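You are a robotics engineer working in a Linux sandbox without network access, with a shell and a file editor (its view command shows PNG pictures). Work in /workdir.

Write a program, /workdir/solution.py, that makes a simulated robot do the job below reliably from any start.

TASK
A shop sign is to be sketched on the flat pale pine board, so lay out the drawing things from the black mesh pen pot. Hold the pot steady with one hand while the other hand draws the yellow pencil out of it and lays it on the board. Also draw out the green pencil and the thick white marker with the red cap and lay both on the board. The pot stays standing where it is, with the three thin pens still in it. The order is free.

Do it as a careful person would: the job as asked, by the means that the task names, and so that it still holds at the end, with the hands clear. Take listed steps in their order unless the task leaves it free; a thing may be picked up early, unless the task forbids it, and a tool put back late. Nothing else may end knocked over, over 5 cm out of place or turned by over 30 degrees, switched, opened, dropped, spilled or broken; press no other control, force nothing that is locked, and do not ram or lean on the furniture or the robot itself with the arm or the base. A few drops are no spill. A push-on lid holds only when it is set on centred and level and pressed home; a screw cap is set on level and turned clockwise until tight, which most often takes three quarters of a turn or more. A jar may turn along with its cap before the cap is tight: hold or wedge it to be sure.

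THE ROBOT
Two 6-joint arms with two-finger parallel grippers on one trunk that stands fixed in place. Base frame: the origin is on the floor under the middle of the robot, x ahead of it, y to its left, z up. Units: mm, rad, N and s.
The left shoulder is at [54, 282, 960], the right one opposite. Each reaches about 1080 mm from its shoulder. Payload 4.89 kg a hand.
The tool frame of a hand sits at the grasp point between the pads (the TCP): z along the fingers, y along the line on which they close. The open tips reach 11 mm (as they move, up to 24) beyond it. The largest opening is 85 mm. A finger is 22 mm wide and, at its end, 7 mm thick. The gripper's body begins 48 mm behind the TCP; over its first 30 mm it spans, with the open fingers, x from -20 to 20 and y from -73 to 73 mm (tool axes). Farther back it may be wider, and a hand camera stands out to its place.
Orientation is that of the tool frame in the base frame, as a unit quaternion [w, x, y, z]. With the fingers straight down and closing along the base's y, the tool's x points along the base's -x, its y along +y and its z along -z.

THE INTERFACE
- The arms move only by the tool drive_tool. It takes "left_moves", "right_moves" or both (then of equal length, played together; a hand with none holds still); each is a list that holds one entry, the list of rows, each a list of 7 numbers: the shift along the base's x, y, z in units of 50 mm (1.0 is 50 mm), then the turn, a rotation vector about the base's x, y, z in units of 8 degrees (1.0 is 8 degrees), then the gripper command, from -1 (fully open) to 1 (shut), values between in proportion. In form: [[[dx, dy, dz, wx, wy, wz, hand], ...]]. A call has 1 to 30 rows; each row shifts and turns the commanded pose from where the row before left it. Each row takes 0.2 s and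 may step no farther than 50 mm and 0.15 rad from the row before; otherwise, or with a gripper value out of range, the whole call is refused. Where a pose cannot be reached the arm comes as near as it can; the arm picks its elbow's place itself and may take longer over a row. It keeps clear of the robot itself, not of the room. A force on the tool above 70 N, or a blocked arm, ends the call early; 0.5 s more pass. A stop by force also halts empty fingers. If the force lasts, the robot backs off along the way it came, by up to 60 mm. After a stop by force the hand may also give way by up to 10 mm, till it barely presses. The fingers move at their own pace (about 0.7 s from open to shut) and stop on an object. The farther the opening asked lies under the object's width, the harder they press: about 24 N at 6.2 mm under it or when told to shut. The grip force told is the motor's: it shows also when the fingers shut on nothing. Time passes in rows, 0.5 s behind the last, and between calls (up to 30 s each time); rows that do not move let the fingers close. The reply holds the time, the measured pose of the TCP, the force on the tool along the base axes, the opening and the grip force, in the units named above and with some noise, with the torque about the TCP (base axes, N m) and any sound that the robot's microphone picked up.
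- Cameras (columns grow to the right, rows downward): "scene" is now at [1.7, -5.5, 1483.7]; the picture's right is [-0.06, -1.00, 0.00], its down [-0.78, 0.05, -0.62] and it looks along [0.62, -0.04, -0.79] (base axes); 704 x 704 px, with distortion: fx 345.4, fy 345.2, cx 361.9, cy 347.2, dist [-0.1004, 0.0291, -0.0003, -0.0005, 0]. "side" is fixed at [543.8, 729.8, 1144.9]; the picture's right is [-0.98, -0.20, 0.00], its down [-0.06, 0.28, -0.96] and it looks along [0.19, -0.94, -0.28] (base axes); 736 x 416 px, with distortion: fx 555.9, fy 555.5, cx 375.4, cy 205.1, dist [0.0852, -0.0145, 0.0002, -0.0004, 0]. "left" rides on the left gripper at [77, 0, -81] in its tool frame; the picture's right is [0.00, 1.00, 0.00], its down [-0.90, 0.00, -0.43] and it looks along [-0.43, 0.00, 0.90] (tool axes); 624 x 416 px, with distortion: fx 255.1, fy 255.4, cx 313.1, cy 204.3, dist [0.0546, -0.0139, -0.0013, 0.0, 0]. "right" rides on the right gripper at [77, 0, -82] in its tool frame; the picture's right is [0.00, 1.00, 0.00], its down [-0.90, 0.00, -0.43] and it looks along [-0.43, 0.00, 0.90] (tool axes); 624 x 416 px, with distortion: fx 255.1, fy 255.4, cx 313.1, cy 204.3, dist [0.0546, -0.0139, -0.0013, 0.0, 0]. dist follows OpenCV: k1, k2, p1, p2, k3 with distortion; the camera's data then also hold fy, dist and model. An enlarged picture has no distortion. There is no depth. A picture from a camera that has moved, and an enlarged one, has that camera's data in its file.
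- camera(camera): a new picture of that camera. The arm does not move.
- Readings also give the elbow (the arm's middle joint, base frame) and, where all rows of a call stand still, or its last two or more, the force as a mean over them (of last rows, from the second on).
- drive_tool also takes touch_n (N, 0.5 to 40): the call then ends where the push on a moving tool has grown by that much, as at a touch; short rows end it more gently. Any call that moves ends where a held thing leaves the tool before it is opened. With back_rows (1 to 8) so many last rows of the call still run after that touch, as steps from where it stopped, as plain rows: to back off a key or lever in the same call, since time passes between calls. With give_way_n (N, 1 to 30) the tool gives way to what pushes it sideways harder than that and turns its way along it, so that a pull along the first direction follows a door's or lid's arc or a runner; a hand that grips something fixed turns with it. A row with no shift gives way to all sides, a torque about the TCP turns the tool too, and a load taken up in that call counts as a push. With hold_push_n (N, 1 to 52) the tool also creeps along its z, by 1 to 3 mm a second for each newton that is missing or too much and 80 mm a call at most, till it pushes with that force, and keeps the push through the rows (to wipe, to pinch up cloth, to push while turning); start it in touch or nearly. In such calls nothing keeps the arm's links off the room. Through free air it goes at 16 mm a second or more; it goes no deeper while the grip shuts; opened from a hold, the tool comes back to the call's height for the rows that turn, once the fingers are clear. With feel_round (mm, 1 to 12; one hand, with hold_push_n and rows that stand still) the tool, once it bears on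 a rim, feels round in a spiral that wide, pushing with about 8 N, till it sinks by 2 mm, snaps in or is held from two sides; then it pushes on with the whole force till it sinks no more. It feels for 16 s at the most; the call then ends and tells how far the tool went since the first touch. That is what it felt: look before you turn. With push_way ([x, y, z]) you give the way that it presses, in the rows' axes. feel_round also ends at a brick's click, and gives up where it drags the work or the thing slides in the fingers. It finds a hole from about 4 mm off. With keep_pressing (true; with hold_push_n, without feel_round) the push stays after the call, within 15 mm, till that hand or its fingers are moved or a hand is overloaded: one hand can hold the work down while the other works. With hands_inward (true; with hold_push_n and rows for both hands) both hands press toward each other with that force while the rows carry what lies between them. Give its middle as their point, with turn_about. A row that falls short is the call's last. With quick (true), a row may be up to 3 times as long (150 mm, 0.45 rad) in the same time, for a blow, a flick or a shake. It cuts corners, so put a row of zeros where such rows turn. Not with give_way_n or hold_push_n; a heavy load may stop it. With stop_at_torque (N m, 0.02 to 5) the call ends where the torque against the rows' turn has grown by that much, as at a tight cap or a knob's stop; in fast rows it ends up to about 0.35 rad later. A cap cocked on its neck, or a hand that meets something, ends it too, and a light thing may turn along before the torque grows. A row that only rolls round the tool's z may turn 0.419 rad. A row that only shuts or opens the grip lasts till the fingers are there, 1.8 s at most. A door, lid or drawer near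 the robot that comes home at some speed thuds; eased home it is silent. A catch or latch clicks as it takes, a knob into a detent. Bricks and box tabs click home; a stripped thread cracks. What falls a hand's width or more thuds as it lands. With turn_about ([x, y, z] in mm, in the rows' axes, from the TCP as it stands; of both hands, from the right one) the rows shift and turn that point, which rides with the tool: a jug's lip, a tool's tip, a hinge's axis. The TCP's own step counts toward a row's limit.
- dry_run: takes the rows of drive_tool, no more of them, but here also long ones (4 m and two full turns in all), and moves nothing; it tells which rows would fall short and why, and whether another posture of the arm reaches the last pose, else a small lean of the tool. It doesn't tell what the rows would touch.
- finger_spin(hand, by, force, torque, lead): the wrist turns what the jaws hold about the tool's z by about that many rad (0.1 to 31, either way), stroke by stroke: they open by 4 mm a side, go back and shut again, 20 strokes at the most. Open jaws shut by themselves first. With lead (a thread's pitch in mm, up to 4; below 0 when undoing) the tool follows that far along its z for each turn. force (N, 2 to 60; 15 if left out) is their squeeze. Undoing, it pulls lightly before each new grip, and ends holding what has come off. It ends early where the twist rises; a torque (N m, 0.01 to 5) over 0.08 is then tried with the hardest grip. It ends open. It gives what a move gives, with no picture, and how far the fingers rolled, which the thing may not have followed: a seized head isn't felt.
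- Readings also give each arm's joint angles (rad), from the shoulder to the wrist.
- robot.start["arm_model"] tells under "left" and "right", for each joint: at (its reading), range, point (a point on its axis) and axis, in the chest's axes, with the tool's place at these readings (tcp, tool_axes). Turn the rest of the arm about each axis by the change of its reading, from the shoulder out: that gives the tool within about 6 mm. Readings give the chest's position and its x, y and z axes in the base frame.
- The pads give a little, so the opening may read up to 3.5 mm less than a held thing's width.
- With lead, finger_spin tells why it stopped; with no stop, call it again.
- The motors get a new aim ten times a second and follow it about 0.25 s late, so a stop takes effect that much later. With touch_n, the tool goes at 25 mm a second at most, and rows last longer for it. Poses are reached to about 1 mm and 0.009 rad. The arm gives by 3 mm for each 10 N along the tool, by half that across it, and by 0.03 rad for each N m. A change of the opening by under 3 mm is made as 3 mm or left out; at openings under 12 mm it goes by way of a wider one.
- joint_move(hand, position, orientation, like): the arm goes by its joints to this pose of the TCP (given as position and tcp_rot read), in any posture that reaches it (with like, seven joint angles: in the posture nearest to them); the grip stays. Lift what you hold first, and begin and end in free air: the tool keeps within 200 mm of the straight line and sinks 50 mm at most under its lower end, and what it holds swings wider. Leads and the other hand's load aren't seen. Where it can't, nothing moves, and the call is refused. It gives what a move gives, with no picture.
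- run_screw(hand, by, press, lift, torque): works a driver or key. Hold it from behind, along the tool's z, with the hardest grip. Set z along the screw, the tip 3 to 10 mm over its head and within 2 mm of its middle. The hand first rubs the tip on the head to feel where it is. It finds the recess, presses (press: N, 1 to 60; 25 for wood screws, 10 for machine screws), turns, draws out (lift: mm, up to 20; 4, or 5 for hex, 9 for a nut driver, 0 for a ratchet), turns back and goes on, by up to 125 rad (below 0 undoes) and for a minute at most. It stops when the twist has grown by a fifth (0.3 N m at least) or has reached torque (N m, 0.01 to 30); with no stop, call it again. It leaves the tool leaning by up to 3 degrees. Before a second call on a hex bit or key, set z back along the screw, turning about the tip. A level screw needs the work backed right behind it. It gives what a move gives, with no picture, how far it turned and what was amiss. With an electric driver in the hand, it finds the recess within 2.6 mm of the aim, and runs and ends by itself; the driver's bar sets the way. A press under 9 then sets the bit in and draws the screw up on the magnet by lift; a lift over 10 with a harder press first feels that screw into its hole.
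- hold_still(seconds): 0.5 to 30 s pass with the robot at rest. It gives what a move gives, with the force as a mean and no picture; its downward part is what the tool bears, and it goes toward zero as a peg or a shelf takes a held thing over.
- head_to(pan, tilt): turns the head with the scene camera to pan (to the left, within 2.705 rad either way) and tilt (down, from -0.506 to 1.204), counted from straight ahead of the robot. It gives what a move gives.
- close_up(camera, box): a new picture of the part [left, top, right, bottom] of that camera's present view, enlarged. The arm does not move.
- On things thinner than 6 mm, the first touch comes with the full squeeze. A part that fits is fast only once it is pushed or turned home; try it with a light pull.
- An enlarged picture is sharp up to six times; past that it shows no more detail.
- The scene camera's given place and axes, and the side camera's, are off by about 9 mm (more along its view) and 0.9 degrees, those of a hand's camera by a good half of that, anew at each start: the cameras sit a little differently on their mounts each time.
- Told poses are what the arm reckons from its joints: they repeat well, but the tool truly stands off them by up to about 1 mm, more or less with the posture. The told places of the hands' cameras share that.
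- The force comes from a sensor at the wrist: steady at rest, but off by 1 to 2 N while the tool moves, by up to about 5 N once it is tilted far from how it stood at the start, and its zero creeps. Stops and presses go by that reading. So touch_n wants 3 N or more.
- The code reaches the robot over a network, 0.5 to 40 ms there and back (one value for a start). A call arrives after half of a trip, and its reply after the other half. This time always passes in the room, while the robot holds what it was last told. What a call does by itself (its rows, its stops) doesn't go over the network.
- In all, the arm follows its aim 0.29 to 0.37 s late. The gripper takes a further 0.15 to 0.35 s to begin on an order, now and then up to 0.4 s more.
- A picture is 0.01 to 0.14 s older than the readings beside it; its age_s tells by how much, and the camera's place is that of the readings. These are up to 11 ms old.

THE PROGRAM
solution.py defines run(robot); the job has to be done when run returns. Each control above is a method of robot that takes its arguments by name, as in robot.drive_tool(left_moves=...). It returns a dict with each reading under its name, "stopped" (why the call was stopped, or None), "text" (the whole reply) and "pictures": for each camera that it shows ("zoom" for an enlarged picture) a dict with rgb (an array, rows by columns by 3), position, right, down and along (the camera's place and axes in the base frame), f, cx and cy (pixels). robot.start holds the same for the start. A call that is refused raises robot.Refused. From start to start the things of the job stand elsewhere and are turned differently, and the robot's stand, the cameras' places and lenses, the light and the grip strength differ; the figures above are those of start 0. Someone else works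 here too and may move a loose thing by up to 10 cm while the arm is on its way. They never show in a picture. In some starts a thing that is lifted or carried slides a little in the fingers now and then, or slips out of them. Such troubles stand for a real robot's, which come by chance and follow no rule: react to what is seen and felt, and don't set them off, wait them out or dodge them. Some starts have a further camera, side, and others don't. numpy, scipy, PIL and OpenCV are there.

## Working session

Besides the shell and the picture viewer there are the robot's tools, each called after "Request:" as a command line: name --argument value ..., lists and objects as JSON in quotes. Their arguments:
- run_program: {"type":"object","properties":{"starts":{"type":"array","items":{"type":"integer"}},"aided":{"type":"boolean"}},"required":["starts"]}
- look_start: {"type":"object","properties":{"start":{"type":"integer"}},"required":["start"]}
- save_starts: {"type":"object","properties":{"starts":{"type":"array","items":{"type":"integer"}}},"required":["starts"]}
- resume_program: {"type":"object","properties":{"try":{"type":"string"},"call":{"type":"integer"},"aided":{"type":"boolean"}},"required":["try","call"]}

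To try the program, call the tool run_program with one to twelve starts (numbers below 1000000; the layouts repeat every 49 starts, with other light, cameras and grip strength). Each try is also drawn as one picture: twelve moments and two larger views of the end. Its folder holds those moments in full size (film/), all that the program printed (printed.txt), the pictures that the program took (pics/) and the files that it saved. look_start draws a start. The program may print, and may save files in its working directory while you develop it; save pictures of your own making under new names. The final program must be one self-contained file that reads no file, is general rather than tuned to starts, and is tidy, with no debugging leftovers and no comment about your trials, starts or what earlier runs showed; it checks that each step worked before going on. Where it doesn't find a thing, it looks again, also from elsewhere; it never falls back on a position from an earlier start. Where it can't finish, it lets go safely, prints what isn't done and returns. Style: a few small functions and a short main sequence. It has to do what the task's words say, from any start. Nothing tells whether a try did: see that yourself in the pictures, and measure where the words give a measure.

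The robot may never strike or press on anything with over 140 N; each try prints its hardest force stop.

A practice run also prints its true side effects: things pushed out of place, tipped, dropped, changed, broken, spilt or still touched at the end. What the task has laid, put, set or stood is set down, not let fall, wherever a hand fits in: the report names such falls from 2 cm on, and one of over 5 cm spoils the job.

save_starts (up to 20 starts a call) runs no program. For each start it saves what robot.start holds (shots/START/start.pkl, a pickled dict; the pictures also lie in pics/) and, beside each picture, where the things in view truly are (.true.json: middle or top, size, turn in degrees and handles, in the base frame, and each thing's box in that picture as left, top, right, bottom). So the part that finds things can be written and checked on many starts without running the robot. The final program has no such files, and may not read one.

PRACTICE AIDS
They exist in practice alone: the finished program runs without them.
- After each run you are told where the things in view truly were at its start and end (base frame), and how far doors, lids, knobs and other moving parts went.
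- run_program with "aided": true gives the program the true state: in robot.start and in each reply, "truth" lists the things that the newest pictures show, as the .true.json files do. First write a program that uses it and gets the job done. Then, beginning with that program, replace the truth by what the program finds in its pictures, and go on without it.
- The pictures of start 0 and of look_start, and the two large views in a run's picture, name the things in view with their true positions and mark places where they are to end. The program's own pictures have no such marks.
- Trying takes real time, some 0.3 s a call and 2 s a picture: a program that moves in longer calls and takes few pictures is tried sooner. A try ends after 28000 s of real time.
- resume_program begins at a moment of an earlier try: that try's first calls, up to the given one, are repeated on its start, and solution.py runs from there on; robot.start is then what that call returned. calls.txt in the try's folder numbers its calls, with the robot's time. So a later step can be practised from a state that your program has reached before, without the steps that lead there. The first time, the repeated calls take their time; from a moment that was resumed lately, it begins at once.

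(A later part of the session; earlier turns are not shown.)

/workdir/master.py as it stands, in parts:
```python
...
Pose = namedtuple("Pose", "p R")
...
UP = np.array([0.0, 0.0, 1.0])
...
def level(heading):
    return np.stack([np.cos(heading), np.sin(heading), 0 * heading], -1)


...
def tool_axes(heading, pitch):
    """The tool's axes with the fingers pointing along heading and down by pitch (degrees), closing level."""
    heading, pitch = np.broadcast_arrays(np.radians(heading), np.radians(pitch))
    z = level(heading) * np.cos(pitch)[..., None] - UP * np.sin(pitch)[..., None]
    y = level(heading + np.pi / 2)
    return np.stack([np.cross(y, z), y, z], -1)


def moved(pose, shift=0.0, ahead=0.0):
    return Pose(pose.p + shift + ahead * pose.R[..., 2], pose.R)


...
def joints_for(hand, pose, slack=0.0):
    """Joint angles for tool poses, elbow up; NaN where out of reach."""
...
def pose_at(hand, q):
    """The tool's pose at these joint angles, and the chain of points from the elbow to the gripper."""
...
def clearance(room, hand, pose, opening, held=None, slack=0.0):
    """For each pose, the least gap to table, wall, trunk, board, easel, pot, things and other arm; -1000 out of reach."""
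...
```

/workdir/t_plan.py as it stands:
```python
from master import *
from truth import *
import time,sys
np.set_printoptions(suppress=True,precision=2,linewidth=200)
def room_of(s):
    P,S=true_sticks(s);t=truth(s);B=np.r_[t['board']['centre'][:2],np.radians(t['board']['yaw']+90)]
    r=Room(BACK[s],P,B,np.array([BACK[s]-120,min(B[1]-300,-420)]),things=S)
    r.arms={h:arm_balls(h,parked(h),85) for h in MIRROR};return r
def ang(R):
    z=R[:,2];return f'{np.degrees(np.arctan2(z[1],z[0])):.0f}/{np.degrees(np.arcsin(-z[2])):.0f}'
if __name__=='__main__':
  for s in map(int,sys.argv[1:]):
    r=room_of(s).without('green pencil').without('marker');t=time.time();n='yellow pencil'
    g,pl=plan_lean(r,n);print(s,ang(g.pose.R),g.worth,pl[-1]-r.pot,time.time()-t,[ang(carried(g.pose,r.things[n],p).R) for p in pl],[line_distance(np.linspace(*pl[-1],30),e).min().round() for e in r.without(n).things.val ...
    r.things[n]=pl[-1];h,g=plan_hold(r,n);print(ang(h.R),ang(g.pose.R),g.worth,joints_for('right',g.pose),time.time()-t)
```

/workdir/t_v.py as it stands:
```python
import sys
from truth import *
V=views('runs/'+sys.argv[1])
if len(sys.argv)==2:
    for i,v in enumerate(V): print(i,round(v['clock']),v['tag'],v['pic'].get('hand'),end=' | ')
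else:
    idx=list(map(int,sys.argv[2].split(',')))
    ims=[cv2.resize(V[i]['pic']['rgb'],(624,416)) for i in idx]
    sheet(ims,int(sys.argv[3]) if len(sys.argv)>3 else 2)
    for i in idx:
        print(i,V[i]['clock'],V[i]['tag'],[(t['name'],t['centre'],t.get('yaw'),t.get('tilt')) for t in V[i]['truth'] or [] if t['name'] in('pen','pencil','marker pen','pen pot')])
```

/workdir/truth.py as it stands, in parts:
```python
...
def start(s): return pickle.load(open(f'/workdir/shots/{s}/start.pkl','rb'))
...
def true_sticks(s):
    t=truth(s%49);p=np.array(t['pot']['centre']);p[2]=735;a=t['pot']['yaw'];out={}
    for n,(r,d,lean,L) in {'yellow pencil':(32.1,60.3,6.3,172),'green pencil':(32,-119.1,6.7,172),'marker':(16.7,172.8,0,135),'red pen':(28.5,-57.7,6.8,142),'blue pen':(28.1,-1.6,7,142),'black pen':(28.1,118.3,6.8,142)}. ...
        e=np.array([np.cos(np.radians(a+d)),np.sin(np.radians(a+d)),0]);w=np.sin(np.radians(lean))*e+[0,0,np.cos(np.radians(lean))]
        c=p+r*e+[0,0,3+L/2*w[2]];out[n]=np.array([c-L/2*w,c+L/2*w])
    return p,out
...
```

Request:
run_program --starts '[48,43,42,37,33,18,23,17,44,30]' --aided true

```text
start 48: the program ran to its end; ended at 372 s after 178 calls; force stops 0; side effects: none; picture: runs/015_start48/film.png
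truly, at the start (base frame, mm): pen pot middle [887.0, 77.0, 784.0], turned 144.0 degrees; pencil middle [858.0, 63.0, 824.0], turned 25.0 degrees; pine board middle [741.0, -168.0, 745.0], turned -10.0 degrees; pencil middle [916.0, 90.0, 824.0], turned -154.0 degrees; marker pen middle [899.0, 65.0, 806.0], turned -110.0 degrees; pen middle [865.0, 94.0, 810.0], turned -34.0 degrees; pen middle [889.0, 105.0, 810.0], turned -96.0 degrees
truly, at the end (base frame, mm): pen pot middle [888.0, 77.0, 784.0], turned 144.0 degrees; pencil middle [784.0, -175.0, 759.0], turned -100.0 degrees; pine board middle [741.0, -168.0, 745.0], turned -10.0 degrees; pencil middle [688.0, -158.0, 759.0], turned -100.0 degrees; marker pen middle [745.0, -168.0, 763.0], turned -100.0 degrees; table easel middle [808.0, -570.0, 938.0], turned -138.0 degrees
Looking again: the pot is not where it was
Looking again: the pot is not where it was
Done: both pencils and the marker lie on the board.

start 43: the program ran to its end; ended at 331 s after 161 calls; force stops 0; side effects: none; picture: runs/015_start43/film.png
truly, at the start (base frame, mm): pen pot middle [930.0, 172.0, 784.0], turned 175.0 degrees; pencil middle [912.0, 145.0, 824.0], turned 56.0 degrees; pine board middle [796.0, -94.0, 745.0], turned -6.0 degrees; pencil middle [948.0, 198.0, 824.0], turned -123.0 degrees; marker pen middle [946.0, 168.0, 806.0], turned -78.0 degrees; pen middle [917.0, 197.0, 810.0], turned -65.0 degrees; pen middle [902.0, 175.0, 810.0], turned -3.0 degrees; earring card middle [956.0, 420.0, 1306.0], turned -90.0 degrees; earring card middle [956.0, 540.0, 1306.0], turned -90.0 degrees
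truly, at the end (base frame, mm): pen pot middle [929.0, 170.0, 784.0], turned 174.0 degrees; pencil middle [853.0, -99.0, 759.0], turned -89.0 degrees; pine board middle [796.0, -94.0, 745.0], turned -6.0 degrees; pencil middle [740.0, -85.0, 759.0], turned -96.0 degrees; marker pen middle [795.0, -92.0, 764.0], turned -98.0 degrees; table easel middle [858.0, -520.0, 938.0], turned -138.0 degrees
Looking again: the pot is not where it was
Done: both pencils and the marker lie on the board.

start 42: the program ran to its end; ended at 479 s after 242 calls; force stops 0; side effects: none; picture: runs/015_start42/film.png
truly, at the start (base frame, mm): pen pot middle [864.0, 360.0, 784.0], turned 1.0 degrees; pencil middle [880.0, 388.0, 824.0], turned -118.0 degrees; pine board middle [798.0, -91.0, 745.0], turned -26.0 degrees; pencil middle [849.0, 332.0, 824.0], turned 63.0 degrees; marker pen middle [848.0, 362.0, 806.0], turned 107.0 degrees; pen middle [851.0, 384.0, 810.0], turned -63.0 degrees; pen middle [880.0, 336.0, 810.0], turned 121.0 degrees; pen middle [892.0, 359.0, 810.0], turned -177.0 degrees; earring card middle [906.0, 470.0, 1306.0], turned -90.0 degrees; earring card middle [906.0, 590.0, 1306.0], turned -90.0 degrees
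truly, at the end (base frame, mm): pen pot middle [865.0, 360.0, 784.0], turned 0.0 degrees; pencil middle [851.0, -123.0, 759.0], turned 64.0 degrees; pine board middle [798.0, -91.0, 745.0], turned -26.0 degrees; pencil middle [752.0, -67.0, 759.0], turned -116.0 degrees; marker pen middle [803.0, -91.0, 765.0], turned -109.0 degrees; table easel middle [808.0, -470.0, 938.0], turned -138.0 degrees; dust cloth middle [418.0, -759.0, 756.0], its own corners [[579.0, -820.0, 736.0], [400.0, -809.0, 736.0], [250.0, -709.0, 736.0], [471.0, -701.0, 738.0]], 20% lying open
Looking again: the left hand did not get where it was sent
Looking again: the thing slipped out of the right hand
Done: both pencils and the marker lie on the board.

start 37: the program ran to its end; ended at 379 s after 185 calls; force stops 0; side effects: none; picture: runs/015_start37/film.png
truly, at the start (base frame, mm): pen pot middle [887.0, 201.0, 784.0], turned 76.0 degrees; pencil middle [864.0, 223.0, 824.0], turned -43.0 degrees; pine board middle [794.0, -78.0, 745.0], turned 173.0 degrees; pencil middle [910.0, 179.0, 824.0], turned 138.0 degrees; marker pen middle [881.0, 185.0, 806.0], turned -177.0 degrees; table easel middle [808.0, -470.0, 938.0], turned -138.0 degrees; pen middle [860.0, 194.0, 810.0], turned 12.0 degrees
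truly, at the end (base frame, mm): pen pot middle [887.0, 201.0, 784.0], turned 76.0 degrees; pencil middle [849.0, -83.0, 759.0], turned -81.0 degrees; pine board middle [794.0, -78.0, 745.0], turned 173.0 degrees; pencil middle [740.0, -70.0, 759.0], turned -97.0 degrees; marker pen middle [781.0, -75.0, 763.0], turned -96.0 degrees; table easel middle [808.0, -470.0, 938.0], turned -138.0 degrees; dust cloth middle [418.0, -759.0, 756.0], its own corners [[579.0, -820.0, 736.0], [400.0, -809.0, 736.0], [250.0, -709.0, 736.0], [471.0, -701.0, 738.0]], 20% lying open
Looking again: the pot is not where it was
Looking again: the left hand did not get where it was sent
Done: both pencils and the marker lie on the board.

start 33: the program ran to its end; ended at 282 s after 134 calls; force stops 0; side effects: none; picture: runs/015_start33/film.png
truly, at the start (base frame, mm): pen pot middle [718.0, 337.0, 784.0], turned 51.0 degrees; pencil middle [707.0, 367.0, 824.0], turned -68.0 degrees; pine board middle [741.0, -151.0, 745.0], turned -123.0 degrees; pencil middle [730.0, 307.0, 824.0], turned 113.0 degrees; marker pen middle [706.0, 325.0, 806.0], turned 157.0 degrees; pen middle [690.0, 342.0, 810.0], turned -13.0 degrees; pen middle [737.0, 358.0, 810.0], turned -127.0 degrees; pen middle [747.0, 333.0, 810.0], turned 171.0 degrees; earring card middle [906.0, 420.0, 1306.0], turned -90.0 degrees; earring card middle [906.0, 540.0, 1306.0], turned -90.0 degrees
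truly, at the end (base frame, mm): pen pot middle [718.0, 337.0, 784.0], turned 51.0 degrees; pencil middle [708.0, -198.0, 759.0], turned -35.0 degrees; pine board middle [741.0, -151.0, 745.0], turned -123.0 degrees; pencil middle [773.0, -104.0, 759.0], turned -43.0 degrees; marker pen middle [739.0, -153.0, 765.0], turned -35.0 degrees; pen middle [690.0, 342.0, 810.0], turned -13.0 degrees; table easel middle [808.0, -520.0, 938.0], turned -138.0 degrees; pen middle [736.0, 359.0, 810.0], turned -117.0 degrees; pen middle [747.0, 333.0, 809.0], turned 170.0 degrees
Done: both pencils and the marker lie on the board.

start 18: the program ran to its end; ended at 273 s after 132 calls; force stops 0; side effects: none; picture: runs/015_start18/film.png
truly, at the start (base frame, mm): pen pot middle [935.0, 171.0, 784.0], turned -103.0 degrees; pencil middle [959.0, 149.0, 824.0], turned 138.0 degrees; pine board middle [743.0, -56.0, 745.0], turned -175.0 degrees; pencil middle [911.0, 192.0, 824.0], turned -41.0 degrees; marker pen middle [941.0, 186.0, 806.0], turned 4.0 degrees; earring card middle [956.0, 420.0, 1306.0], turned -90.0 degrees; pen middle [908.0, 161.0, 810.0], turned 17.0 degrees; pen middle [928.0, 143.0, 810.0], turned 79.0 degrees; pen middle [962.0, 178.0, 810.0], turned -167.0 degrees; earring card middle [956.0, 540.0, 1306.0], turned -90.0 degrees; table easel middle [858.0, -520.0, 938.0], turned -138.0 degrees
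truly, at the end (base frame, mm): pen pot middle [935.0, 171.0, 784.0], turned -103.0 degrees; pencil middle [679.0, -61.0, 759.0], turned -87.0 degrees; pine board middle [743.0, -56.0, 745.0], turned -175.0 degrees; pencil middle [791.0, -54.0, 759.0], turned -87.0 degrees; marker pen middle [728.0, -57.0, 764.0], turned -88.0 degrees; table easel middle [858.0, -520.0, 938.0], turned -138.0 degrees
Done: both pencils and the marker lie on the board.

start 23: the program ran to its end; ended at 302 s after 141 calls; force stops 0; side effects: none; picture: runs/015_start23/film.png
truly, at the start (base frame, mm): pen pot middle [774.0, 116.0, 784.0], turned 68.0 degrees; pencil middle [754.0, 141.0, 824.0], turned -51.0 degrees; pine board middle [832.0, -161.0, 745.0], turned 178.0 degrees; pencil middle [794.0, 91.0, 824.0], turned 130.0 degrees; marker pen middle [766.0, 101.0, 806.0], turned 174.0 degrees; pen middle [786.0, 141.0, 810.0], turned -110.0 degrees; pen middle [746.0, 113.0, 810.0], turned 4.0 degrees; pen middle [802.0, 121.0, 810.0], turned -172.0 degrees; table easel middle [808.0, -520.0, 938.0], turned -138.0 degrees; earring card middle [906.0, 420.0, 1306.0], turned -90.0 degrees; earring card middle [906.0, 540.0, 1306.0], turned -90.0 degrees
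truly, at the end (base frame, mm): pen pot middle [774.0, 115.0, 784.0], turned 67.0 degrees; pencil middle [831.0, -162.0, 759.0], turned -85.0 degrees; pine board middle [832.0, -161.0, 745.0], turned 178.0 degrees; pencil middle [770.0, -159.0, 759.0], turned -88.0 degrees; marker pen middle [785.0, -163.0, 765.0], turned -88.0 degrees; table easel middle [808.0, -520.0, 938.0], turned -138.0 degrees
Done: both pencils and the marker lie on the board.

start 17: the program ran to its end; ended at 285 s after 133 calls; force stops 0; side effects: none; picture: runs/015_start17/film.png
truly, at the start (base frame, mm): pen pot middle [665.0, 213.0, 784.0], turned 162.0 degrees; pencil middle [641.0, 191.0, 824.0], turned 43.0 degrees; pine board middle [742.0, -122.0, 745.0], turned -54.0 degrees; pencil middle [689.0, 234.0, 824.0], turned -136.0 degrees; marker pen middle [680.0, 206.0, 806.0], turned -92.0 degrees; pen middle [658.0, 241.0, 810.0], turned -78.0 degrees; pen middle [639.0, 222.0, 810.0], turned -16.0 degrees; pen middle [670.0, 185.0, 810.0], turned 98.0 degrees; earring card middle [906.0, 420.0, 1306.0], turned -90.0 degrees; earring card middle [906.0, 540.0, 1306.0], turned -90.0 degrees
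truly, at the end (base frame, mm): pen pot middle [665.0, 212.0, 784.0], turned 162.0 degrees; pencil middle [768.0, -159.0, 759.0], turned 33.0 degrees; pine board middle [742.0, -122.0, 745.0], turned -54.0 degrees; pencil middle [712.0, -77.0, 759.0], turned 33.0 degrees; marker pen middle [745.0, -124.0, 764.0], turned 18.0 degrees; table easel middle [808.0, -520.0, 938.0], turned -138.0 degrees; pen middle [658.0, 240.0, 809.0], turned -79.0 degrees; pen middle [638.0, 221.0, 810.0], turned -10.0 degrees; pen middle [670.0, 185.0, 810.0], turned 98.0 degrees
Done: both pencils and the marker lie on the board.

start 44: the program ran to its end; ended at 300 s after 137 calls; force stops 0; side effects: none; picture: runs/015_start44/film.png
truly, at the start (base frame, mm): pen pot middle [706.0, 147.0, 784.0], turned -159.0 degrees; pencil middle [701.0, 115.0, 824.0], turned 82.0 degrees; pine board middle [760.0, -114.0, 745.0], turned -48.0 degrees; pencil middle [711.0, 178.0, 824.0], turned -97.0 degrees; marker pen middle [722.0, 151.0, 806.0], turned -52.0 degrees; pen middle [683.0, 164.0, 810.0], turned -39.0 degrees; earring card middle [906.0, 420.0, 1306.0], turned -90.0 degrees; earring card middle [906.0, 540.0, 1306.0], turned -90.0 degrees; pen middle [680.0, 137.0, 810.0], turned 23.0 degrees; pen middle [727.0, 128.0, 810.0], turned 137.0 degrees; table easel middle [808.0, -520.0, 938.0], turned -138.0 degrees
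truly, at the end (base frame, mm): pen pot middle [706.0, 146.0, 784.0], turned -159.0 degrees; pencil middle [777.0, -138.0, 759.0], turned 41.0 degrees; pine board middle [760.0, -114.0, 745.0], turned -48.0 degrees; pencil middle [721.0, -73.0, 759.0], turned 40.0 degrees; marker pen middle [749.0, -107.0, 765.0], turned 41.0 degrees; table easel middle [808.0, -520.0, 938.0], turned -138.0 degrees; pen middle [683.0, 163.0, 809.0], turned -39.0 degrees
Done: both pencils and the marker lie on the board.

start 30: the program ran to its end; ended at 295 s after 140 calls; force stops 0; side effects: none; picture: runs/015_start30/film.png
truly, at the start (base frame, mm): pen pot middle [807.0, 332.0, 784.0], turned 155.0 degrees; pencil middle [781.0, 313.0, 824.0], turned 36.0 degrees; pine board middle [757.0, -128.0, 745.0], turned 135.0 degrees; pencil middle [833.0, 350.0, 824.0], turned -143.0 degrees; marker pen middle [821.0, 323.0, 806.0], turned -99.0 degrees; pen middle [782.0, 345.0, 810.0], turned -23.0 degrees; pen middle [804.0, 360.0, 810.0], turned -85.0 degrees; pen middle [809.0, 304.0, 810.0], turned 91.0 degrees
truly, at the end (base frame, mm): pen pot middle [808.0, 332.0, 784.0], turned 155.0 degrees; pencil middle [796.0, -170.0, 759.0], turned 43.0 degrees; pine board middle [757.0, -128.0, 745.0], turned 135.0 degrees; pencil middle [720.0, -87.0, 759.0], turned -137.0 degrees; marker pen middle [754.0, -128.0, 764.0], turned -122.0 degrees; table easel middle [858.0, -520.0, 938.0], turned -138.0 degrees; pen middle [782.0, 343.0, 810.0], turned -12.0 degrees; pen middle [805.0, 361.0, 809.0], turned -85.0 degrees
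Done: both pencils and the marker lie on the board.
```

```bash
cd /workdir && cat > t_log.py <<'E'
import sys,re
for d in sys.argv[1:]:
    print('==',d)
    for l in open(f'runs/{d}/log.txt'):
        if not l.startswith('['): continue
        if re.match(r'\[\d+\] (   (red|blue|black|green|yellow|marker)|head|survey|hold gap)',l): continue
        print(l.rstrip().replace('.0,',',').replace('.0]',']').replace(' pencil','')[:150])
E
python3 t_log.py 015_start{48,43,42,37,23}
```

```text
== 015_start48
[34] plan green right [910, 93.86, 895.07] [0.83, 0, -0.56] 10.65 None
[43] aim green right 0.58 -0.16 0.17 False
[43] FAILED the pot is not where it was
[83] plan green left [910.21, 99.29, 893.15] [0.81, -0.38, -0.44] 10.36 None
[91] aim green left 0.56 -0.25 0.18 False
[91] FAILED the pot is not where it was
[130] plan green right [910.02, 88.05, 893.19] [0.81, 0.38, -0.44] 9.96 None
[138] aim green right 0.08 0.0 0.22 False
[145] gap 7.8 32.1 [-4.8, 1.2, 0.8]
[154] board 0.7 7.8
[158] down -0.09 [0.3, -0.3, 0.1] 7.8
[198]    lying green 0.66 [[673, -242, 759], [703, -73, 759]]
[198] plan yellow right [840.42, 53.62, 877.27] [0.74, 0.52, -0.44] 13.86 [0.61, -0.72, -0.33]
[216] holdpot 0.73 0.0
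[231] aim yellow right 0.51 0.09 0.47 True
[237] gap 7.0 32.6 [-3.5, 1.7, 1.3]
[247] board 0.69 7.0
[252] down 0.24 [0, 0.4, -0.1] 7.0
[302]    lying green 0.68 [[673, -242, 759], [704, -73, 759]]
[302]    lying yellow 0.46 [[770, -259, 759], [800, -90, 759]]
[302] plan marker right [892.74, 56.23, 861.02] [0.43, 0.61, -0.67] 8.82 None
[310] aim marker right 0.1 0.0 0.71 False
[316] gap 16.6 31.9 [-2, 0.5, 1.3]
[326] board 0.67 16.6
[331] down -0.34 [-0.2, 0.3, -0.6] 16.6
[372]    lying green 0.69 [[673, -242, 759], [704, -73, 759]]
[372]    lying yellow 0.6 [[770, -260, 759], [800, -90, 759]]
[372]    lying marker 0.42 [[732, -233, 764], [761, -101, 764]]
== 015_start43
[36] plan green left [938.34, 204.41, 895.95] [0.79, 0.07, -0.62] 12.7 None
[42] aim green left 0.62 0.71 0.34 False
[42] FAILED the pot is not where it was
[83] plan green left [938.95, 210.61, 895.12] [0.75, -0.35, -0.56] 12.63 None
[90] aim green left 0.68 0.48 0.49 False
[96] gap 7.6 24.5 [-1.4, -2.3, 2.1]
[108] board 0.47 7.6
[112] down -0.34 [-0.6, -1.5, 0.6] 7.6
[154]    lying green 0.56 [[729, -169, 759], [749, 2, 759]]
[154] plan yellow right [897.16, 131.25, 877.34] [0.64, 0.64, -0.44] 13.87 [0.61, -0.72, -0.33]
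[169] holdpot 0.77 0.0
[187] aim yellow right 0.47 0.48 0.55 True
[193] gap 6.8 24.3 [0.7, -0.6, 0.6]
[203] board 0.51 6.8
[208] down 0.08 [0.1, -0.5, 0.1] 6.8
[261]    lying green 0.55 [[730, -169, 759], [750, 2, 759]]
[261]    lying yellow 0.5 [[854, -184, 759], [851, -12, 759]]
[261] plan marker left [939.43, 177.58, 870.21] [0.33, -0.71, -0.62] 1.18 None
[268] aim marker left 0.44 0.81 0.63 False
[274] gap 16.9 25.2 [-1.1, -2.1, 1.5]
[284] board 0.67 16.9
[289] down 0.28 [-1.3, -1.4, 0.8] 16.9
[330]    lying green 0.56 [[730, -169, 759], [750, 2, 759]]
[330]    lying yellow 0.5 [[855, -184, 759], [851, -12, 759]]
[330]    lying marker 0.46 [[786, -156, 764], [810, -23, 764]]
== 015_start42
[36] plan green left [840.51, 317.16, 880.54] [0.31, 0.67, -0.67] 13.42 None
[45] aim green left 0.36 1.6 0.65 False
[51] gap 7.2 32.6 [0.6, 2.5, -1.4]
[61] board 0.5 7.2
[66] down -0.1 [1.5, -0.5, 0.3] 7.2
[106]    lying green 0.57 [[716, -146, 759], [790, 9, 759]]
[106] plan marker left [843.52, 367.79, 874.21] [0.36, -0.3, -0.88] 8.77 None
[112] aim marker left 0.67 -1.3 0.6 False
[115] STOP left stopped in row 5 (left hand): the force on the tool changed by as much as was asked; the c
[115] short [-11.48, 10.11, 29.39] clock: 115.1
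[115] FAILED the left hand did not get where it was sent
[154]    lying green 0.57 [[716, -146, 759], [790, 9, 759]]
[154] plan marker left [844.89, 354.99, 867.47] [0.27, 0.58, -0.77] 8.66 None
[161] aim marker left 0.45 -0.39 0.55 False
[167] gap 16.7 33.0 [1, 2.2, -0.6]
[178] board 0.57 16.7
[182] down 0.42 [0.7, -0.6, 0.8] 16.7
[223]    lying green 0.57 [[716, -146, 759], [790, 9, 759]]
[223]    lying marker 0.34 [[787, -155, 764], [830, -27, 764]]
[223] lean [0.43, -0.75, -0.5] [[851.37, 346.47, 738], [835.88, 331.47, 908.64]]
[235] aim yellow left 0.57 -0.31 0.64 False
[241] gap 7.2 32.3 [-0.5, -1.5, 3.3]
[289]    lying green 0.57 [[716, -146, 759], [790, 9, 759]]
[289]    lying marker 0.35 [[787, -155, 764], [829, -27, 764]]
[289] plan yellow right [825.05, 325.18, 893.72] [0.71, 0.5, -0.5] 7.92 [0.61, -0.72, -0.33]
[297] holdpot 0.69 -0.75
[315] aim yellow right 0.62 -0.32 0.57 True
[321] gap 7.6 32.9 [-0.2, -0.8, 1.1]
[329] STOP right stopped in row 8 (right hand): the held thing left the tool; the commanded pose is now the
[329] FAILED the thing slipped out of the right hand
[376]    lying green 0.57 [[716, -146, 759], [790, 9, 759]]
[376]    lying yellow 0.08 [[721, -149, 759], [791, 9, 759]]
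[376]    lying marker 0.35 [[787, -155, 764], [829, -27, 764]]
[380]    wide yellow 0.44 [[787, 236, 739], [829, 69, 739]]
[388]    near yellow 0.59 [[762, 259, 739], [804, 93, 739]]
[388] plan yellow right [785.62, 166.41, 761.21] [-0.1, 0.39, -0.91] 7.99 [0.61, -0.72, -0.33]
[396] holdpot 0.72 -1.25
[414] aim yellow right 0.64 -0.11 - True
[420] gap 7.2 32.7 [-1.5, -0.7, 0.7]
[425] board 0.55 6.8
[430] down 0.65 [0.3, 0.4, 0.5] 6.8
[479]    lying green 0.57 [[716, -146, 759], [790, 9, 759]]
[479]    lying yellow 0.5 [[891, -46, 759], [815, -200, 759]]
[479]    lying marker 0.35 [[787, -154, 764], [830, -26, 764]]
== 015_start37
[35] plan green right [903.52, 170.1, 894.32] [0.81, 0.3, -0.5] 12.39 None
[45] aim green right 0.58 -1.39 0.33 False
[45] FAILED the pot is not where it was
[89] plan green left [903.61, 177.73, 895.13] [0.8, -0.21, -0.56] 11.71 None
[97] aim green left 0.39 -0.71 0.36 False
[103] gap 7.6 42.0 [-0.1, -0.5, -1.9]
[113] board 0.47 7.6
[117] down -0.76 [-0.1, 0, -0.1] 7.6
[157]    lying green 0.63 [[727, -155, 759], [748, 16, 759]]
[157] plan yellow right [847.56, 220.78, 887.72] [0.6, 0.51, -0.62] 12.24 [0.49, -0.84, -0.22]
[168] holdpot 0.71 0.0
[172] STOP left stopped in row 12 (left hand): the arm was blocked (forearm on something outside); the com
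[172] short [-3.81, 9.47, 7.61] clock: 172.2
[172] FAILED the left hand did not get where it was sent
[211]    lying green 0.63 [[727, -155, 759], [748, 16, 759]]
[211] plan yellow right [852.08, 219.57, 882.02] [0.37, 0.53, -0.77] 11.78 [0.47, -0.82, -0.33]
[222] holdpot 0.7 0.0
[238] aim yellow right 0.43 0.21 0.27 True
[244] gap 7.3 42.0 [1.6, -1.6, 0.3]
[254] board 0.38 7.3
[258] down 0.54 [-0.7, -0.3, 1.5] 7.3
[311]    lying green 0.63 [[727, -155, 759], [748, 16, 759]]
[311]    lying yellow 0.51 [[861, -167, 759], [833, 3, 759]]
[311] plan marker left [872.55, 188.68, 873.71] [0.52, -0.09, -0.85] 8.93 None
[319] aim marker left 0.21 -1.17 0.64 False
[326] gap 16.8 41.8 [0, -0.2, -0.6]
[335] board 0.44 16.8
[340] down 0.73 [0.2, -0.6, 1.5] 16.8
[379]    lying green 0.63 [[728, -155, 759], [748, 16, 759]]
[379]    lying yellow 0.5 [[861, -167, 759], [833, 3, 759]]
[379]    lying marker 0.4 [[772, -140, 764], [790, -6, 764]]
== 015_start23
[34] plan green right [789.9, 74.11, 895.18] [0.53, 0.64, -0.56] 12.75 None
[42] aim green right 0.42 2.39 0.73 False
[48] gap 7.5 36.8 [-0.4, 2.1, -0.2]
[58] board 0.65 7.5
[63] down 0.01 [1, -1, 0.6] 7.5
[103]    lying green 0.58 [[768, -247, 759], [777, -75, 759]]
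[103] plan yellow right [752.1, 138.47, 883.69] [-0.16, 0.44, -0.88] 12.08 [0.61, -0.72, -0.33]
[119] holdpot 0.65 0.75
[138] aim yellow right 0.19 -0.0 0.44 True
[144] gap 7.2 36.8 [0.1, 0.3, 0.3]
[154] board 0.45 7.2
[159] down 0.25 [1.7, -0.9, 0.3] 7.2
[210]    lying green 0.63 [[768, -247, 759], [777, -75, 759]]
[210]    lying yellow 0.46 [[834, -249, 759], [820, -78, 759]]
[210] plan marker left [756.43, 103.98, 873.12] [0.55, -0.2, -0.81] 9.08 None
[217] aim marker left 0.25 2.51 0.65 False
[223] gap 16.8 36.8 [1.2, 0.2, -1.4]
[233] board 0.17 16.8
[238] board again [828.36, -164.33, 1.53] 0.91
[238]    lying yellow 0.09 [[854, -340, 759], [823, -170, 759]]
[238]    lying green 0.33 [[768, -250, 759], [776, -78, 759]]
[244] board 0.17 16.8
[249] board again [828.62, -165.78, 1.53] 0.9
[249]    lying yellow 0.21 [[835, -254, 759], [819, -82, 759]]
[249]    lying green 0.34 [[768, -250, 759], [775, -78, 759]]
[254] board 0.13 16.8
[259] down -0.06 [1.9, 0.8, 0.1] 16.8
[302]    lying green 0.67 [[771, -245, 759], [766, -74, 759]]
[302]    lying yellow 0.45 [[835, -249, 759], [821, -78, 759]]
[302]    lying marker 0.6 [[784, -230, 764], [785, -95, 764]]
```

```bash
cd /workdir && grep -A16 "STOP" runs/015_start37/log.txt | head -24; cat > t_37.py <<'E'
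from t_plan import *
r=room_of(37)
for h,pitch in ((-60,13),(-60,19)):
    hold=Pose(r.pot+(110-1.77*pitch)*UP-5*level(np.radians(h)),tool_axes(h,pitch))
    for b in (85,13,0):
        P=moved(hold,ahead=-b);q=joints_for('left',P);print(pitch,b,q,clearance(replace(r,pot=None),'left',P,85));print(pose_at('left',q)[1].round().tolist())
E
python3 t_37.py; python3 t_v.py 015_start37; python3 t_v.py 015_start42
```

```text
[172] STOP left stopped in row 12 (left hand): the arm was blocked (forearm on something outside); the com
[172] short [-3.81, 9.47, 7.61] clock: 172.2
left_position: [880.5, 215.3, 829.6]
left_tcp_rot: [0.54, 0.393, 0.676, -0.312]
left_contact_force: [-0.4, -0.7, -2.6]
left_torque: [-0.22, -0.18, 0.15]
left_finger_gap: 85.1
left_grip_fo
[172] FAILED the left hand did not get where it was sent
[182] head 937.0 [895.0, 204.0, 735.0] 0.61 [808.27, -76.77, 1.47] 0.92
[211] survey [-0.19, 0.06, -5.02, -0.0] [-2.49, -4.34, 3.8, -0.01] [886.85, 201.5, 735.0] 0.42 [794.35, -78.21, 1.46] 0.77 5
[211]    green pencil 0.0 [[883.0, 221.0, 738.0], [853.0, 231.0, 907.0]]
[211]    yellow pencil 0.38 [[872.0, 214.0, 738.0], [853.0, 231.0, 908.0]]
[211]    marker 0.4 [[880.0, 188.0, 738.0], [882.0, 189.0, 873.0]]
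[211]    red pen 0.18 [[906.0, 212.0, 738.0], [923.0, 210.0, 879.0]]
[211]    blue pen 0.55 [[891.0, 222.0, 738.0], [893.0, 236.0, 879.0]]
[211]    black pen 0.33 [[867.0, 196.0, 738.0], [856.0, 192.0, 879.0]]
13 85 [-0.29  1.09  1.5   3.36  0.32 -0.77] 27.70759974122575
[[460.0, 397.0, 1158.0], [420.0, 529.0, 1158.0], [618.0, 589.0, 825.0], [657.0, 461.0, 825.0], [725.0, 481.0, 896.0], [779.0, 388.0, 871.0]]
13 13 [-0.19  1.2   1.3   3.46  0.4  -0.58] 7.813974889661324
[[476.0, 361.0, 1113.0], [449.0, 496.0, 1113.0], [678.0, 541.0, 798.0], [703.0, 409.0, 798.0], [760.0, 421.0, 879.0], [814.0, 328.0, 855.0]]
13 0 [-0.18  1.22  1.27  3.46  0.41 -0.56] 7.439884188848994
[[478.0, 354.0, 1105.0], [453.0, 490.0, 1105.0], [688.0, 532.0, 794.0], [711.0, 400.0, 794.0], [767.0, 410.0, 876.0], [820.0, 317.0, 852.0]]
19 85 [-0.28  1.01  1.55  3.17  0.41 -0.92] 38.067585375429985
[[444.0, 387.0, 1187.0], [405.0, 519.0, 1187.0], [614.0, 579.0, 860.0], [651.0, 450.0, 860.0], [730.0, 473.0, 918.0], [782.0, 383.0, 882.0]]
19 13 [-0.18  1.14  1.37  3.27  0.47 -0.74] 8.978656959703056
[[464.0, 355.0, 1139.0], [439.0, 490.0, 1139.0], [669.0, 533.0, 825.0], [693.0, 401.0, 825.0], [764.0, 414.0, 894.0], [816.0, 324.0, 859.0]]
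19 0 [-0.17  1.16  1.33  3.28  0.48 -0.72] 8.669938801062312
[[467.0, 348.0, 1130.0], [444.0, 485.0, 1130.0], [679.0, 524.0, 819.0], [701.0, 392.0, 819.0], [770.0, 403.0, 890.0], [822.0, 313.0, 854.0]]
0 6 wide_views None | 1 10 take_views left | 2 13 take_views left | 3 15 take_views left | 4 26 take_views right | 5 28 take_views right | 6 31 take_views right | 7 45 aim green pencil right | 8 60 wide_views None | 9 64 take_views left | 10 66 take_views left | 11 69 take_views left | 12 79 take_views right | 13 82 take_views right | 14 84 take_views right | 15 97 aim green pencil left | 16 103 take green pencil left | 17 113 carry green pencil left | 18 117 lay green pencil left | 19 129 wide_views None | 20 134 take_views left | 21 136 take_views left | 22 139 take_views left | 23 148 take_views right | 24 150 take_views right | 25 153 take_views right | 26 168 hold_pot left | 27 182 wide_views None | 28 186 take_views left | 29 189 take_views left | 30 191 take_views left | 31 201 take_views right | 32 204 take_views right | 33 207 take_views right | 34 222 hold_pot left | 35 238 aim yellow pencil right | 36 244 take yellow pencil right | 37 254 carry yellow pencil right | 38 258 lay yellow pencil right | 39 282 wide_views None | 40 286 take_views left | 41 289 take_views left | 42 291 take_views left | 43 301 take_views right | 44 304 take_views right | 45 307 take_views right | 46 319 aim marker left | 47 326 take marker left | 48 335 carry marker left | 49 340 lay marker left | 50 352 wide_views None | 51 356 take_views left | 52 358 take_views left | 53 361 take_views left | 54 370 take_views right | 55 372 take_views right | 56 375 take_views right | 0 7 wide_views None | 1 10 take_views left | 2 13 take_views left | 3 15 take_views left | 4 25 take_views right |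 5 27 take_views right | 6 30 take_views right | 7 45 aim green pencil left | 8 51 take green pencil left | 9 61 carry green pencil left | 10 66 lay green pencil left | 11 78 wide_views None | 12 82 take_views left | 13 85 take_views left | 14 87 take_views left | 15 97 take_views right | 16 99 take_views right | 17 102 take_views right | 18 112 aim marker left | 19 126 wide_views None | 20 129 take_views left | 21 132 take_views left | 22 134 take_views left | 23 144 take_views right | 24 146 take_views right | 25 149 take_views right | 26 161 aim marker left | 27 167 take marker left | 28 178 carry marker left | 29 182 lay marker left | 30 196 wide_views None | 31 199 take_views left | 32 202 take_views left | 33 204 take_views left | 34 214 take_views right | 35 216 take_views right | 36 219 take_views right | 37 235 aim yellow pencil left | 38 241 take yellow pencil left | 39 249 lean_over yellow pencil left | 40 260 wide_views None | 41 263 take_views left | 42 266 take_views left | 43 268 take_views left | 44 278 take_views right | 45 280 take_views right | 46 283 take_views right | 47 297 hold_pot left | 48 315 aim yellow pencil right | 49 321 take yellow pencil right | 50 349 wide_views None | 51 352 take_views left | 52 355 take_views left | 53 357 take_views left | 54 367 take_views right | 55 369 take_views right | 56 372 take_views right | 57 380 wide_views None | 58 384 seek yellow pencil left | 59 396 hold_pot left | 60 414 aim yellow pencil right | 61 420 take yellow pencil right | 62 425 carry yellow pencil right | 63 430 lay yellow pencil right | 64 452 wide_views None | 65 455 take_views left | 66 458 take_views left | 67 460 take_views left | 68 470 take_views right | 69 472 take_views right | 70 475 take_views right | 
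```

View /workdir/runs/015_start37/film.png

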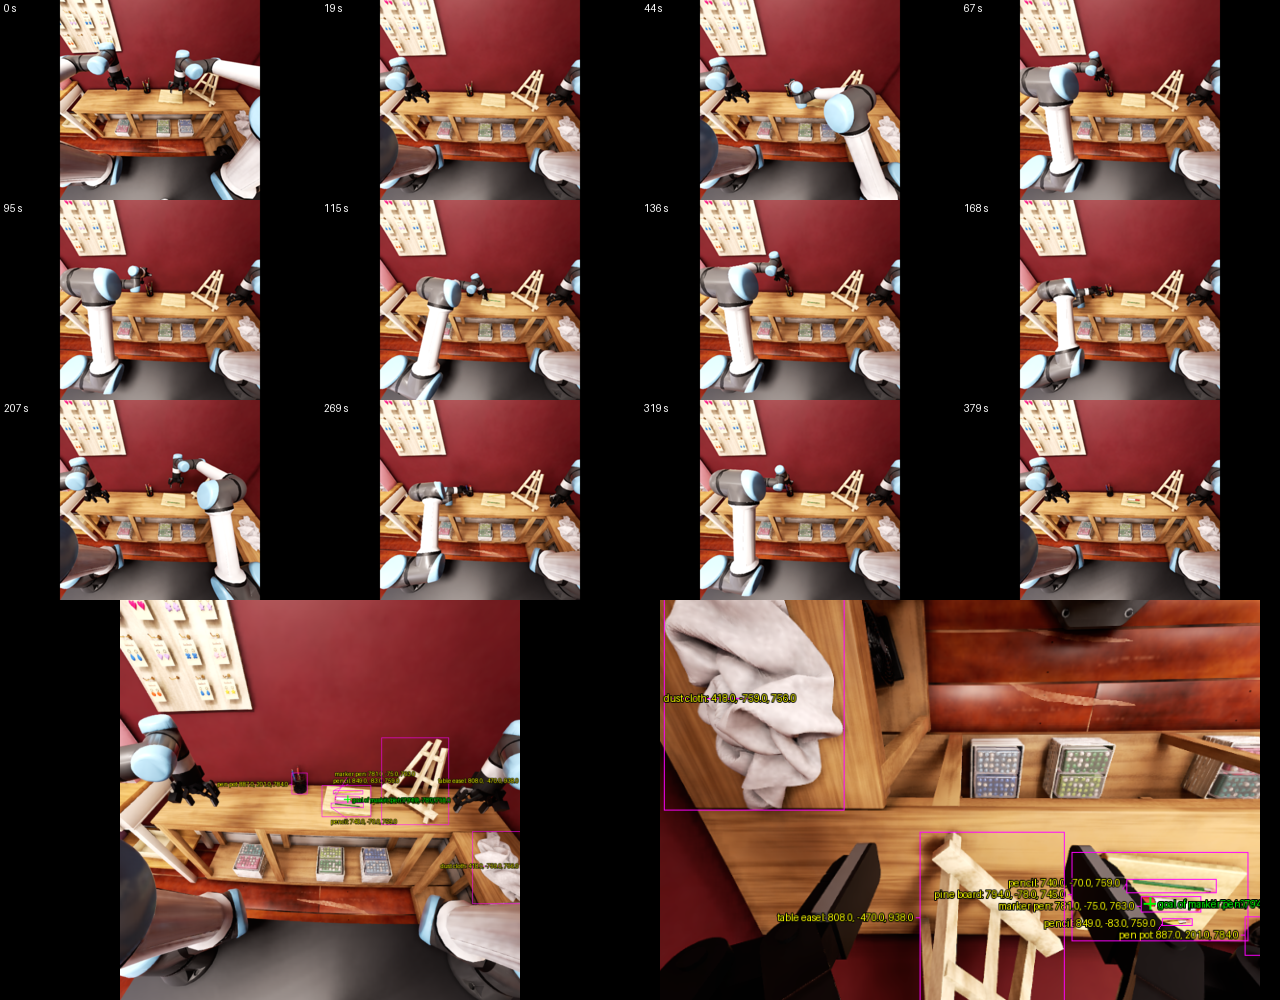

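```bash
cd /workdir && grep -n -E " 1(6[0-9]|7[0-9])\.[0-9] s" runs/015_start37/calls.txt; cat > solution.py <<'E'
import numpy as np
from PIL import Image
def run(robot):
    print(robot.start["text"][:1500])
    robot.head_to(pan=0.6,tilt=0.8)
    Image.fromarray(robot.camera(camera="scene")["pictures"]["scene"]["rgb"]).save("a.png")
    try: Image.fromarray(robot.camera(camera="side")["pictures"]["side"]["rgb"]).save("b.png")
    except Exception as e: print(e)
E
python3 t_v.py 015_start42 18,26,16,17 2
```

```text
81:81 168.1 s drive_tool
82:82 168.1 s close_up
83:83 169.4 s drive_tool
84:84 172.2 s drive_tool
85:85 173.8 s drive_tool
86:86 176.4 s drive_tool
18 112.4 aim marker [('pen pot', [864.0, 360.0, 784.0], 1.0, 0), ('pencil', [880.0, 388.0, 824.0], -118.0, 96), ('pencil', [752.0, -67.0, 759.0], -116.0, 162), ('marker pen', [848.0, 362.0, 806.0], 107.0, 90), ('pen', [850.0, 384.0, 810.0], -63.0, 91), ('pen', [892.0, 359.0, 810.0], -178.0, 97), ('pen', [880.0, 336.0, 809.0], 120.0, 83)]
26 161.3 aim marker [('pen pot', [864.0, 360.0, 784.0], 1.0, 0), ('pencil', [880.0, 387.0, 824.0], -121.0, 96), ('pencil', [752.0, -67.0, 759.0], -116.0, 162), ('marker pen', [848.0, 362.0, 806.0], 107.0, 90), ('pen', [880.0, 336.0, 810.0], 121.0, 83), ('pen', [851.0, 384.0, 810.0], -66.0, 91), ('pen', [892.0, 359.0, 810.0], -176.0, 97)]
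16 99.0 take_views [('pen pot', [864.0, 360.0, 784.0], 1.0, 0), ('pencil', [880.0, 388.0, 824.0], -118.0, 96), ('pencil', [752.0, -67.0, 759.0], -116.0, 162), ('marker pen', [848.0, 362.0, 806.0], 107.0, 90), ('pen', [880.0, 336.0, 809.0], 120.0, 83), ('pen', [892.0, 359.0, 810.0], -178.0, 97), ('pen', [850.0, 384.0, 810.0], -63.0, 91)]
17 102.1 take_views [('pen pot', [864.0, 360.0, 784.0], 1.0, 0), ('pencil', [880.0, 388.0, 824.0], -118.0, 96), ('pencil', [752.0, -67.0, 759.0], -116.0, 162), ('marker pen', [848.0, 362.0, 806.0], 107.0, 90)]
```

View /workdir/pics/m.png

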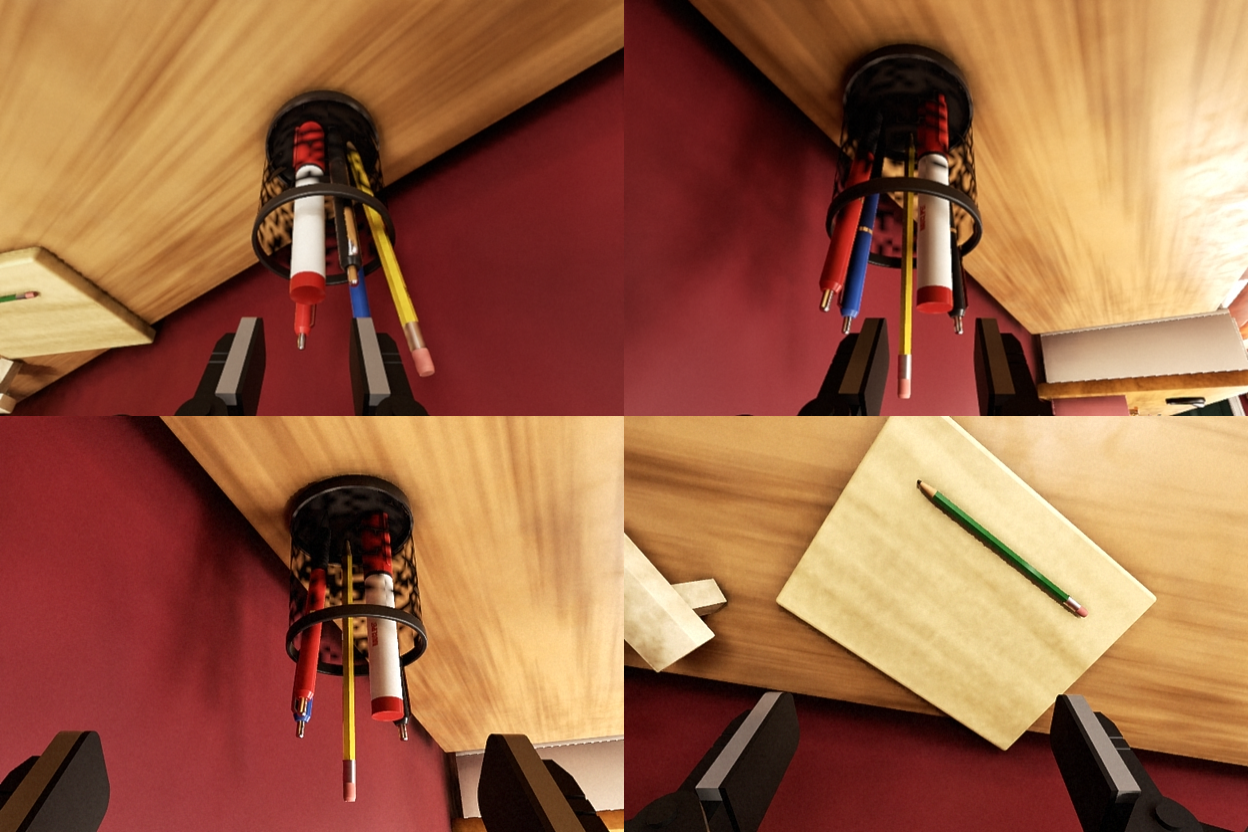

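Request:
resume_program --try "015_start37" --call 84

```text
start 37: the program ran to its end; ended at 174 s after 3 calls; force stops 0; side effects: none; picture: runs/016_start37/film.png
truly, at the start (base frame, mm): pen pot middle [887.0, 201.0, 784.0], turned 76.0 degrees; pencil middle [864.0, 223.0, 824.0], turned -43.0 degrees; pine board middle [794.0, -78.0, 745.0], turned 173.0 degrees; pencil middle [910.0, 179.0, 824.0], turned 138.0 degrees; marker pen middle [881.0, 185.0, 806.0], turned -177.0 degrees; table easel middle [808.0, -470.0, 938.0], turned -138.0 degrees; pen middle [860.0, 194.0, 810.0], turned 12.0 degrees
truly, at the end (base frame, mm): pen pot middle [887.0, 201.0, 784.0], turned 76.0 degrees; pencil middle [864.0, 222.0, 824.0], turned -42.0 degrees; pine board middle [794.0, -78.0, 745.0], turned 173.0 degrees; pencil middle [740.0, -70.0, 759.0], turned -97.0 degrees; marker pen middle [881.0, 185.0, 806.0], turned -177.0 degrees; pen middle [895.0, 228.0, 810.0], turned -103.0 degrees; pen middle [860.0, 193.0, 810.0], turned 14.0 degrees; pen middle [914.0, 210.0, 810.0], turned -164.0 degrees; table easel middle [808.0, -470.0, 938.0], turned -138.0 degrees; dust cloth middle [418.0, -759.0, 756.0], its own corners [[579.0, -820.0, 736.0], [400.0, -809.0, 736.0], [250.0, -709.0, 736.0], [471.0, -701.0, 738.0]], 20% lying open
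clock: 172.2
left_position: [880.6, 215.2, 829.5]
left_tcp_rot: [0.54, 0.393, 0.676, -0.312]
left_contact_force: [-0.4, -0.7, -2.6]
left_torque: [-0.22, -0.18, 0.15]
left_finger_gap: 85.1
left_grip_force: 0.0
left_joint angles: [-0.192, 1.199, 0.0, 1.295, 3.449, 0.396, -0.581]
left_elbow: [450.0, 488.9, 1114.0]
right_position: [450.2, -460.7, 1049.7]
right_tcp_rot: [-0.002, -0.003, 1.0, 0.0]
right_contact_force: [0.1, -0.4, 0.1]
right_torque: [0.07, 0.0, -0.01]
right_finger_gap: 84.8
right_grip_force: 0.0
right_joint angles: [-0.449, -0.274, 0.0, 2.042, 1.765, 1.573, -0.456]
right_elbow: [-39.9, -364.1, 1369.2]
left joints allow a turn about the tool's z of: [2.443, -3.665]
the left forearm leant on something, up to 68 N
chest position: [-0.2, -0.4, 960.0]
chest axes: [[1.0, -0.0003, 0.0], [0.0003, 1.0, 0.0003], [0.0, -0.0003, 1.0]]
head pan, tilt: [0.051, 0.75]
hardest press of base, trunk or arm so far: 62 N
stops so far: 1
stopped in row 12 (left hand): the arm was blocked (forearm on something outside); the commanded pose is now the measured one
```

```bash
cd /workdir && cat > t_acc.py <<'E'
from truth import *
import re,sys
for d in sorted(glob.glob('runs/012_*')+glob.glob('runs/015_*')):
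    s=int(d.split('start')[1]);P,S=true_sticks(s);out={}
    for l in open(d+'/log.txt'):
        m=re.match(r'\[\d+\]    (red pen|blue pen|black pen|green pencil|yellow pencil|marker) ([\d.]+) (.*)',l)
        if m and float(m[2])>0.1: out.setdefault(m[1],[]).append(np.linalg.norm((np.array(eval(m[3]))-S[m[1]])[1]))
    print(s,' | '.join(k[:3]+' '+' '.join(f'{e:.0f}' for e in v[:4]) for k,v in out.items()))
E
python3 t_acc.py; grep "black pen" runs/015_start42/log.txt | head -3; python3 -c "
from truth import *
print(true_sticks(42)[1]['black pen'])"
```

```text
11 gre 1 | yel 3 3 3 | mar 3 3 3 3 | red 1 1 1 1 | blu 2 3 4 4 | bla 3 2 2 3
32 gre 1 | yel 3 3 3 47 | mar 2 2 | red 0 0 1 0 | blu 2 2 2 2 | bla 2 2 2 2
42 gre 1 | yel 4 5 4 83 | mar 2 2 | red 2 2 2 2 | blu 4 6 5 5 | bla 16 9 8 7
43 gre 3 | yel 3 3 | mar 1 1 1 1 | red 2 0 1 1 | blu 3 2 4 4 | bla 3 4 3 3
45 gre 1 | yel 3 2 2 | mar 2 1 1 1 | red 1 2 2 1 | blu 2 2 2 4 | bla 3 4 4 6
48 gre 1 | yel 3 3 3 3 | mar 1 2 2 2 | red 7 8 8 7 | blu 3 5 5 5 | bla 1 1 1 1
17 gre 1 | yel 3 3 | mar 2 3 2 | red 1 0 1 0 | blu 2 3 4 4 | bla 2 2 2 2
18 gre 2 | yel 1 1 | mar 1 1 1 | red 1 0 1 1 | blu 3 3 4 5 | bla 3 4 3 3
23 gre 1 | yel 3 3 | mar 1 2 1 | red 9 9 9 8 | blu 3 2 6 6 | bla 4 4 3 4
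30 gre 1 | yel 3 2 | mar 2 2 1 | red 2 2 4 3 | blu 2 1 5 5 | bla 3 2 2 2
33 gre 1 | yel 2 2 | mar 1 1 0 | red 3 3 3 3 | blu 2 3 4 4 | bla 3 3 3 3
37 gre 1 1 | yel 3 4 4 4 | mar 3 3 4 4 | red 3 4 3 3 | blu 3 4 4 4 | bla 4 4 4 4
42 gre 3 | yel 5 4 3 3 | mar 2 2 3 | red 2 2 2 2 | blu 4 4 4 4 | bla 8 23 7 6
43 gre 3 3 | yel 3 3 3 | mar 1 1 1 2 | red 2 1 1 1 | blu 3 3 3 6 | bla 4 4 3 5
44 gre 3 | yel 3 3 | mar 3 3 3 | red 2 2 1 1 | blu 2 2 5 5 | bla 4 4 4 4
48 gre 1 1 1 | yel 3 3 3 3 | mar 1 2 1 2 | red 7 7 6 8 | blu 3 3 3 3 | bla 1 1 1 1
[36]    black pen 0.4 [[866.0, 390.0, 738.0], [845.0, 384.0, 878.0]]
[106]    black pen 0.39 [[874.0, 392.0, 738.0], [832.0, 375.0, 873.0]]
[154]    black pen 0.38 [[857.0, 383.0, 738.0], [849.0, 386.0, 880.0]]
[[854.36243563 377.17393772 738.        ]
 [846.13427058 391.83635539 879.00110215]]
```

```bash
cd /workdir && ls runs/016_start37; python3 - <<'E'
from PIL import Image
import os
a=Image.open('/workdir/runs/016_start37/a.png').crop((100,150,560,500)).resize((920,700),Image.LANCZOS)
o=Image.new('RGB',(1660,700));o.paste(a,(0,0))
if os.path.exists('/workdir/runs/016_start37/b.png'): o.paste(Image.open('/workdir/runs/016_start37/b.png'),(920,0))
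o.save('/workdir/pics/m.png')
E
```

```text
a.png
b.png
calls.txt
film
film.png
pics
printed.txt
solution.py
```

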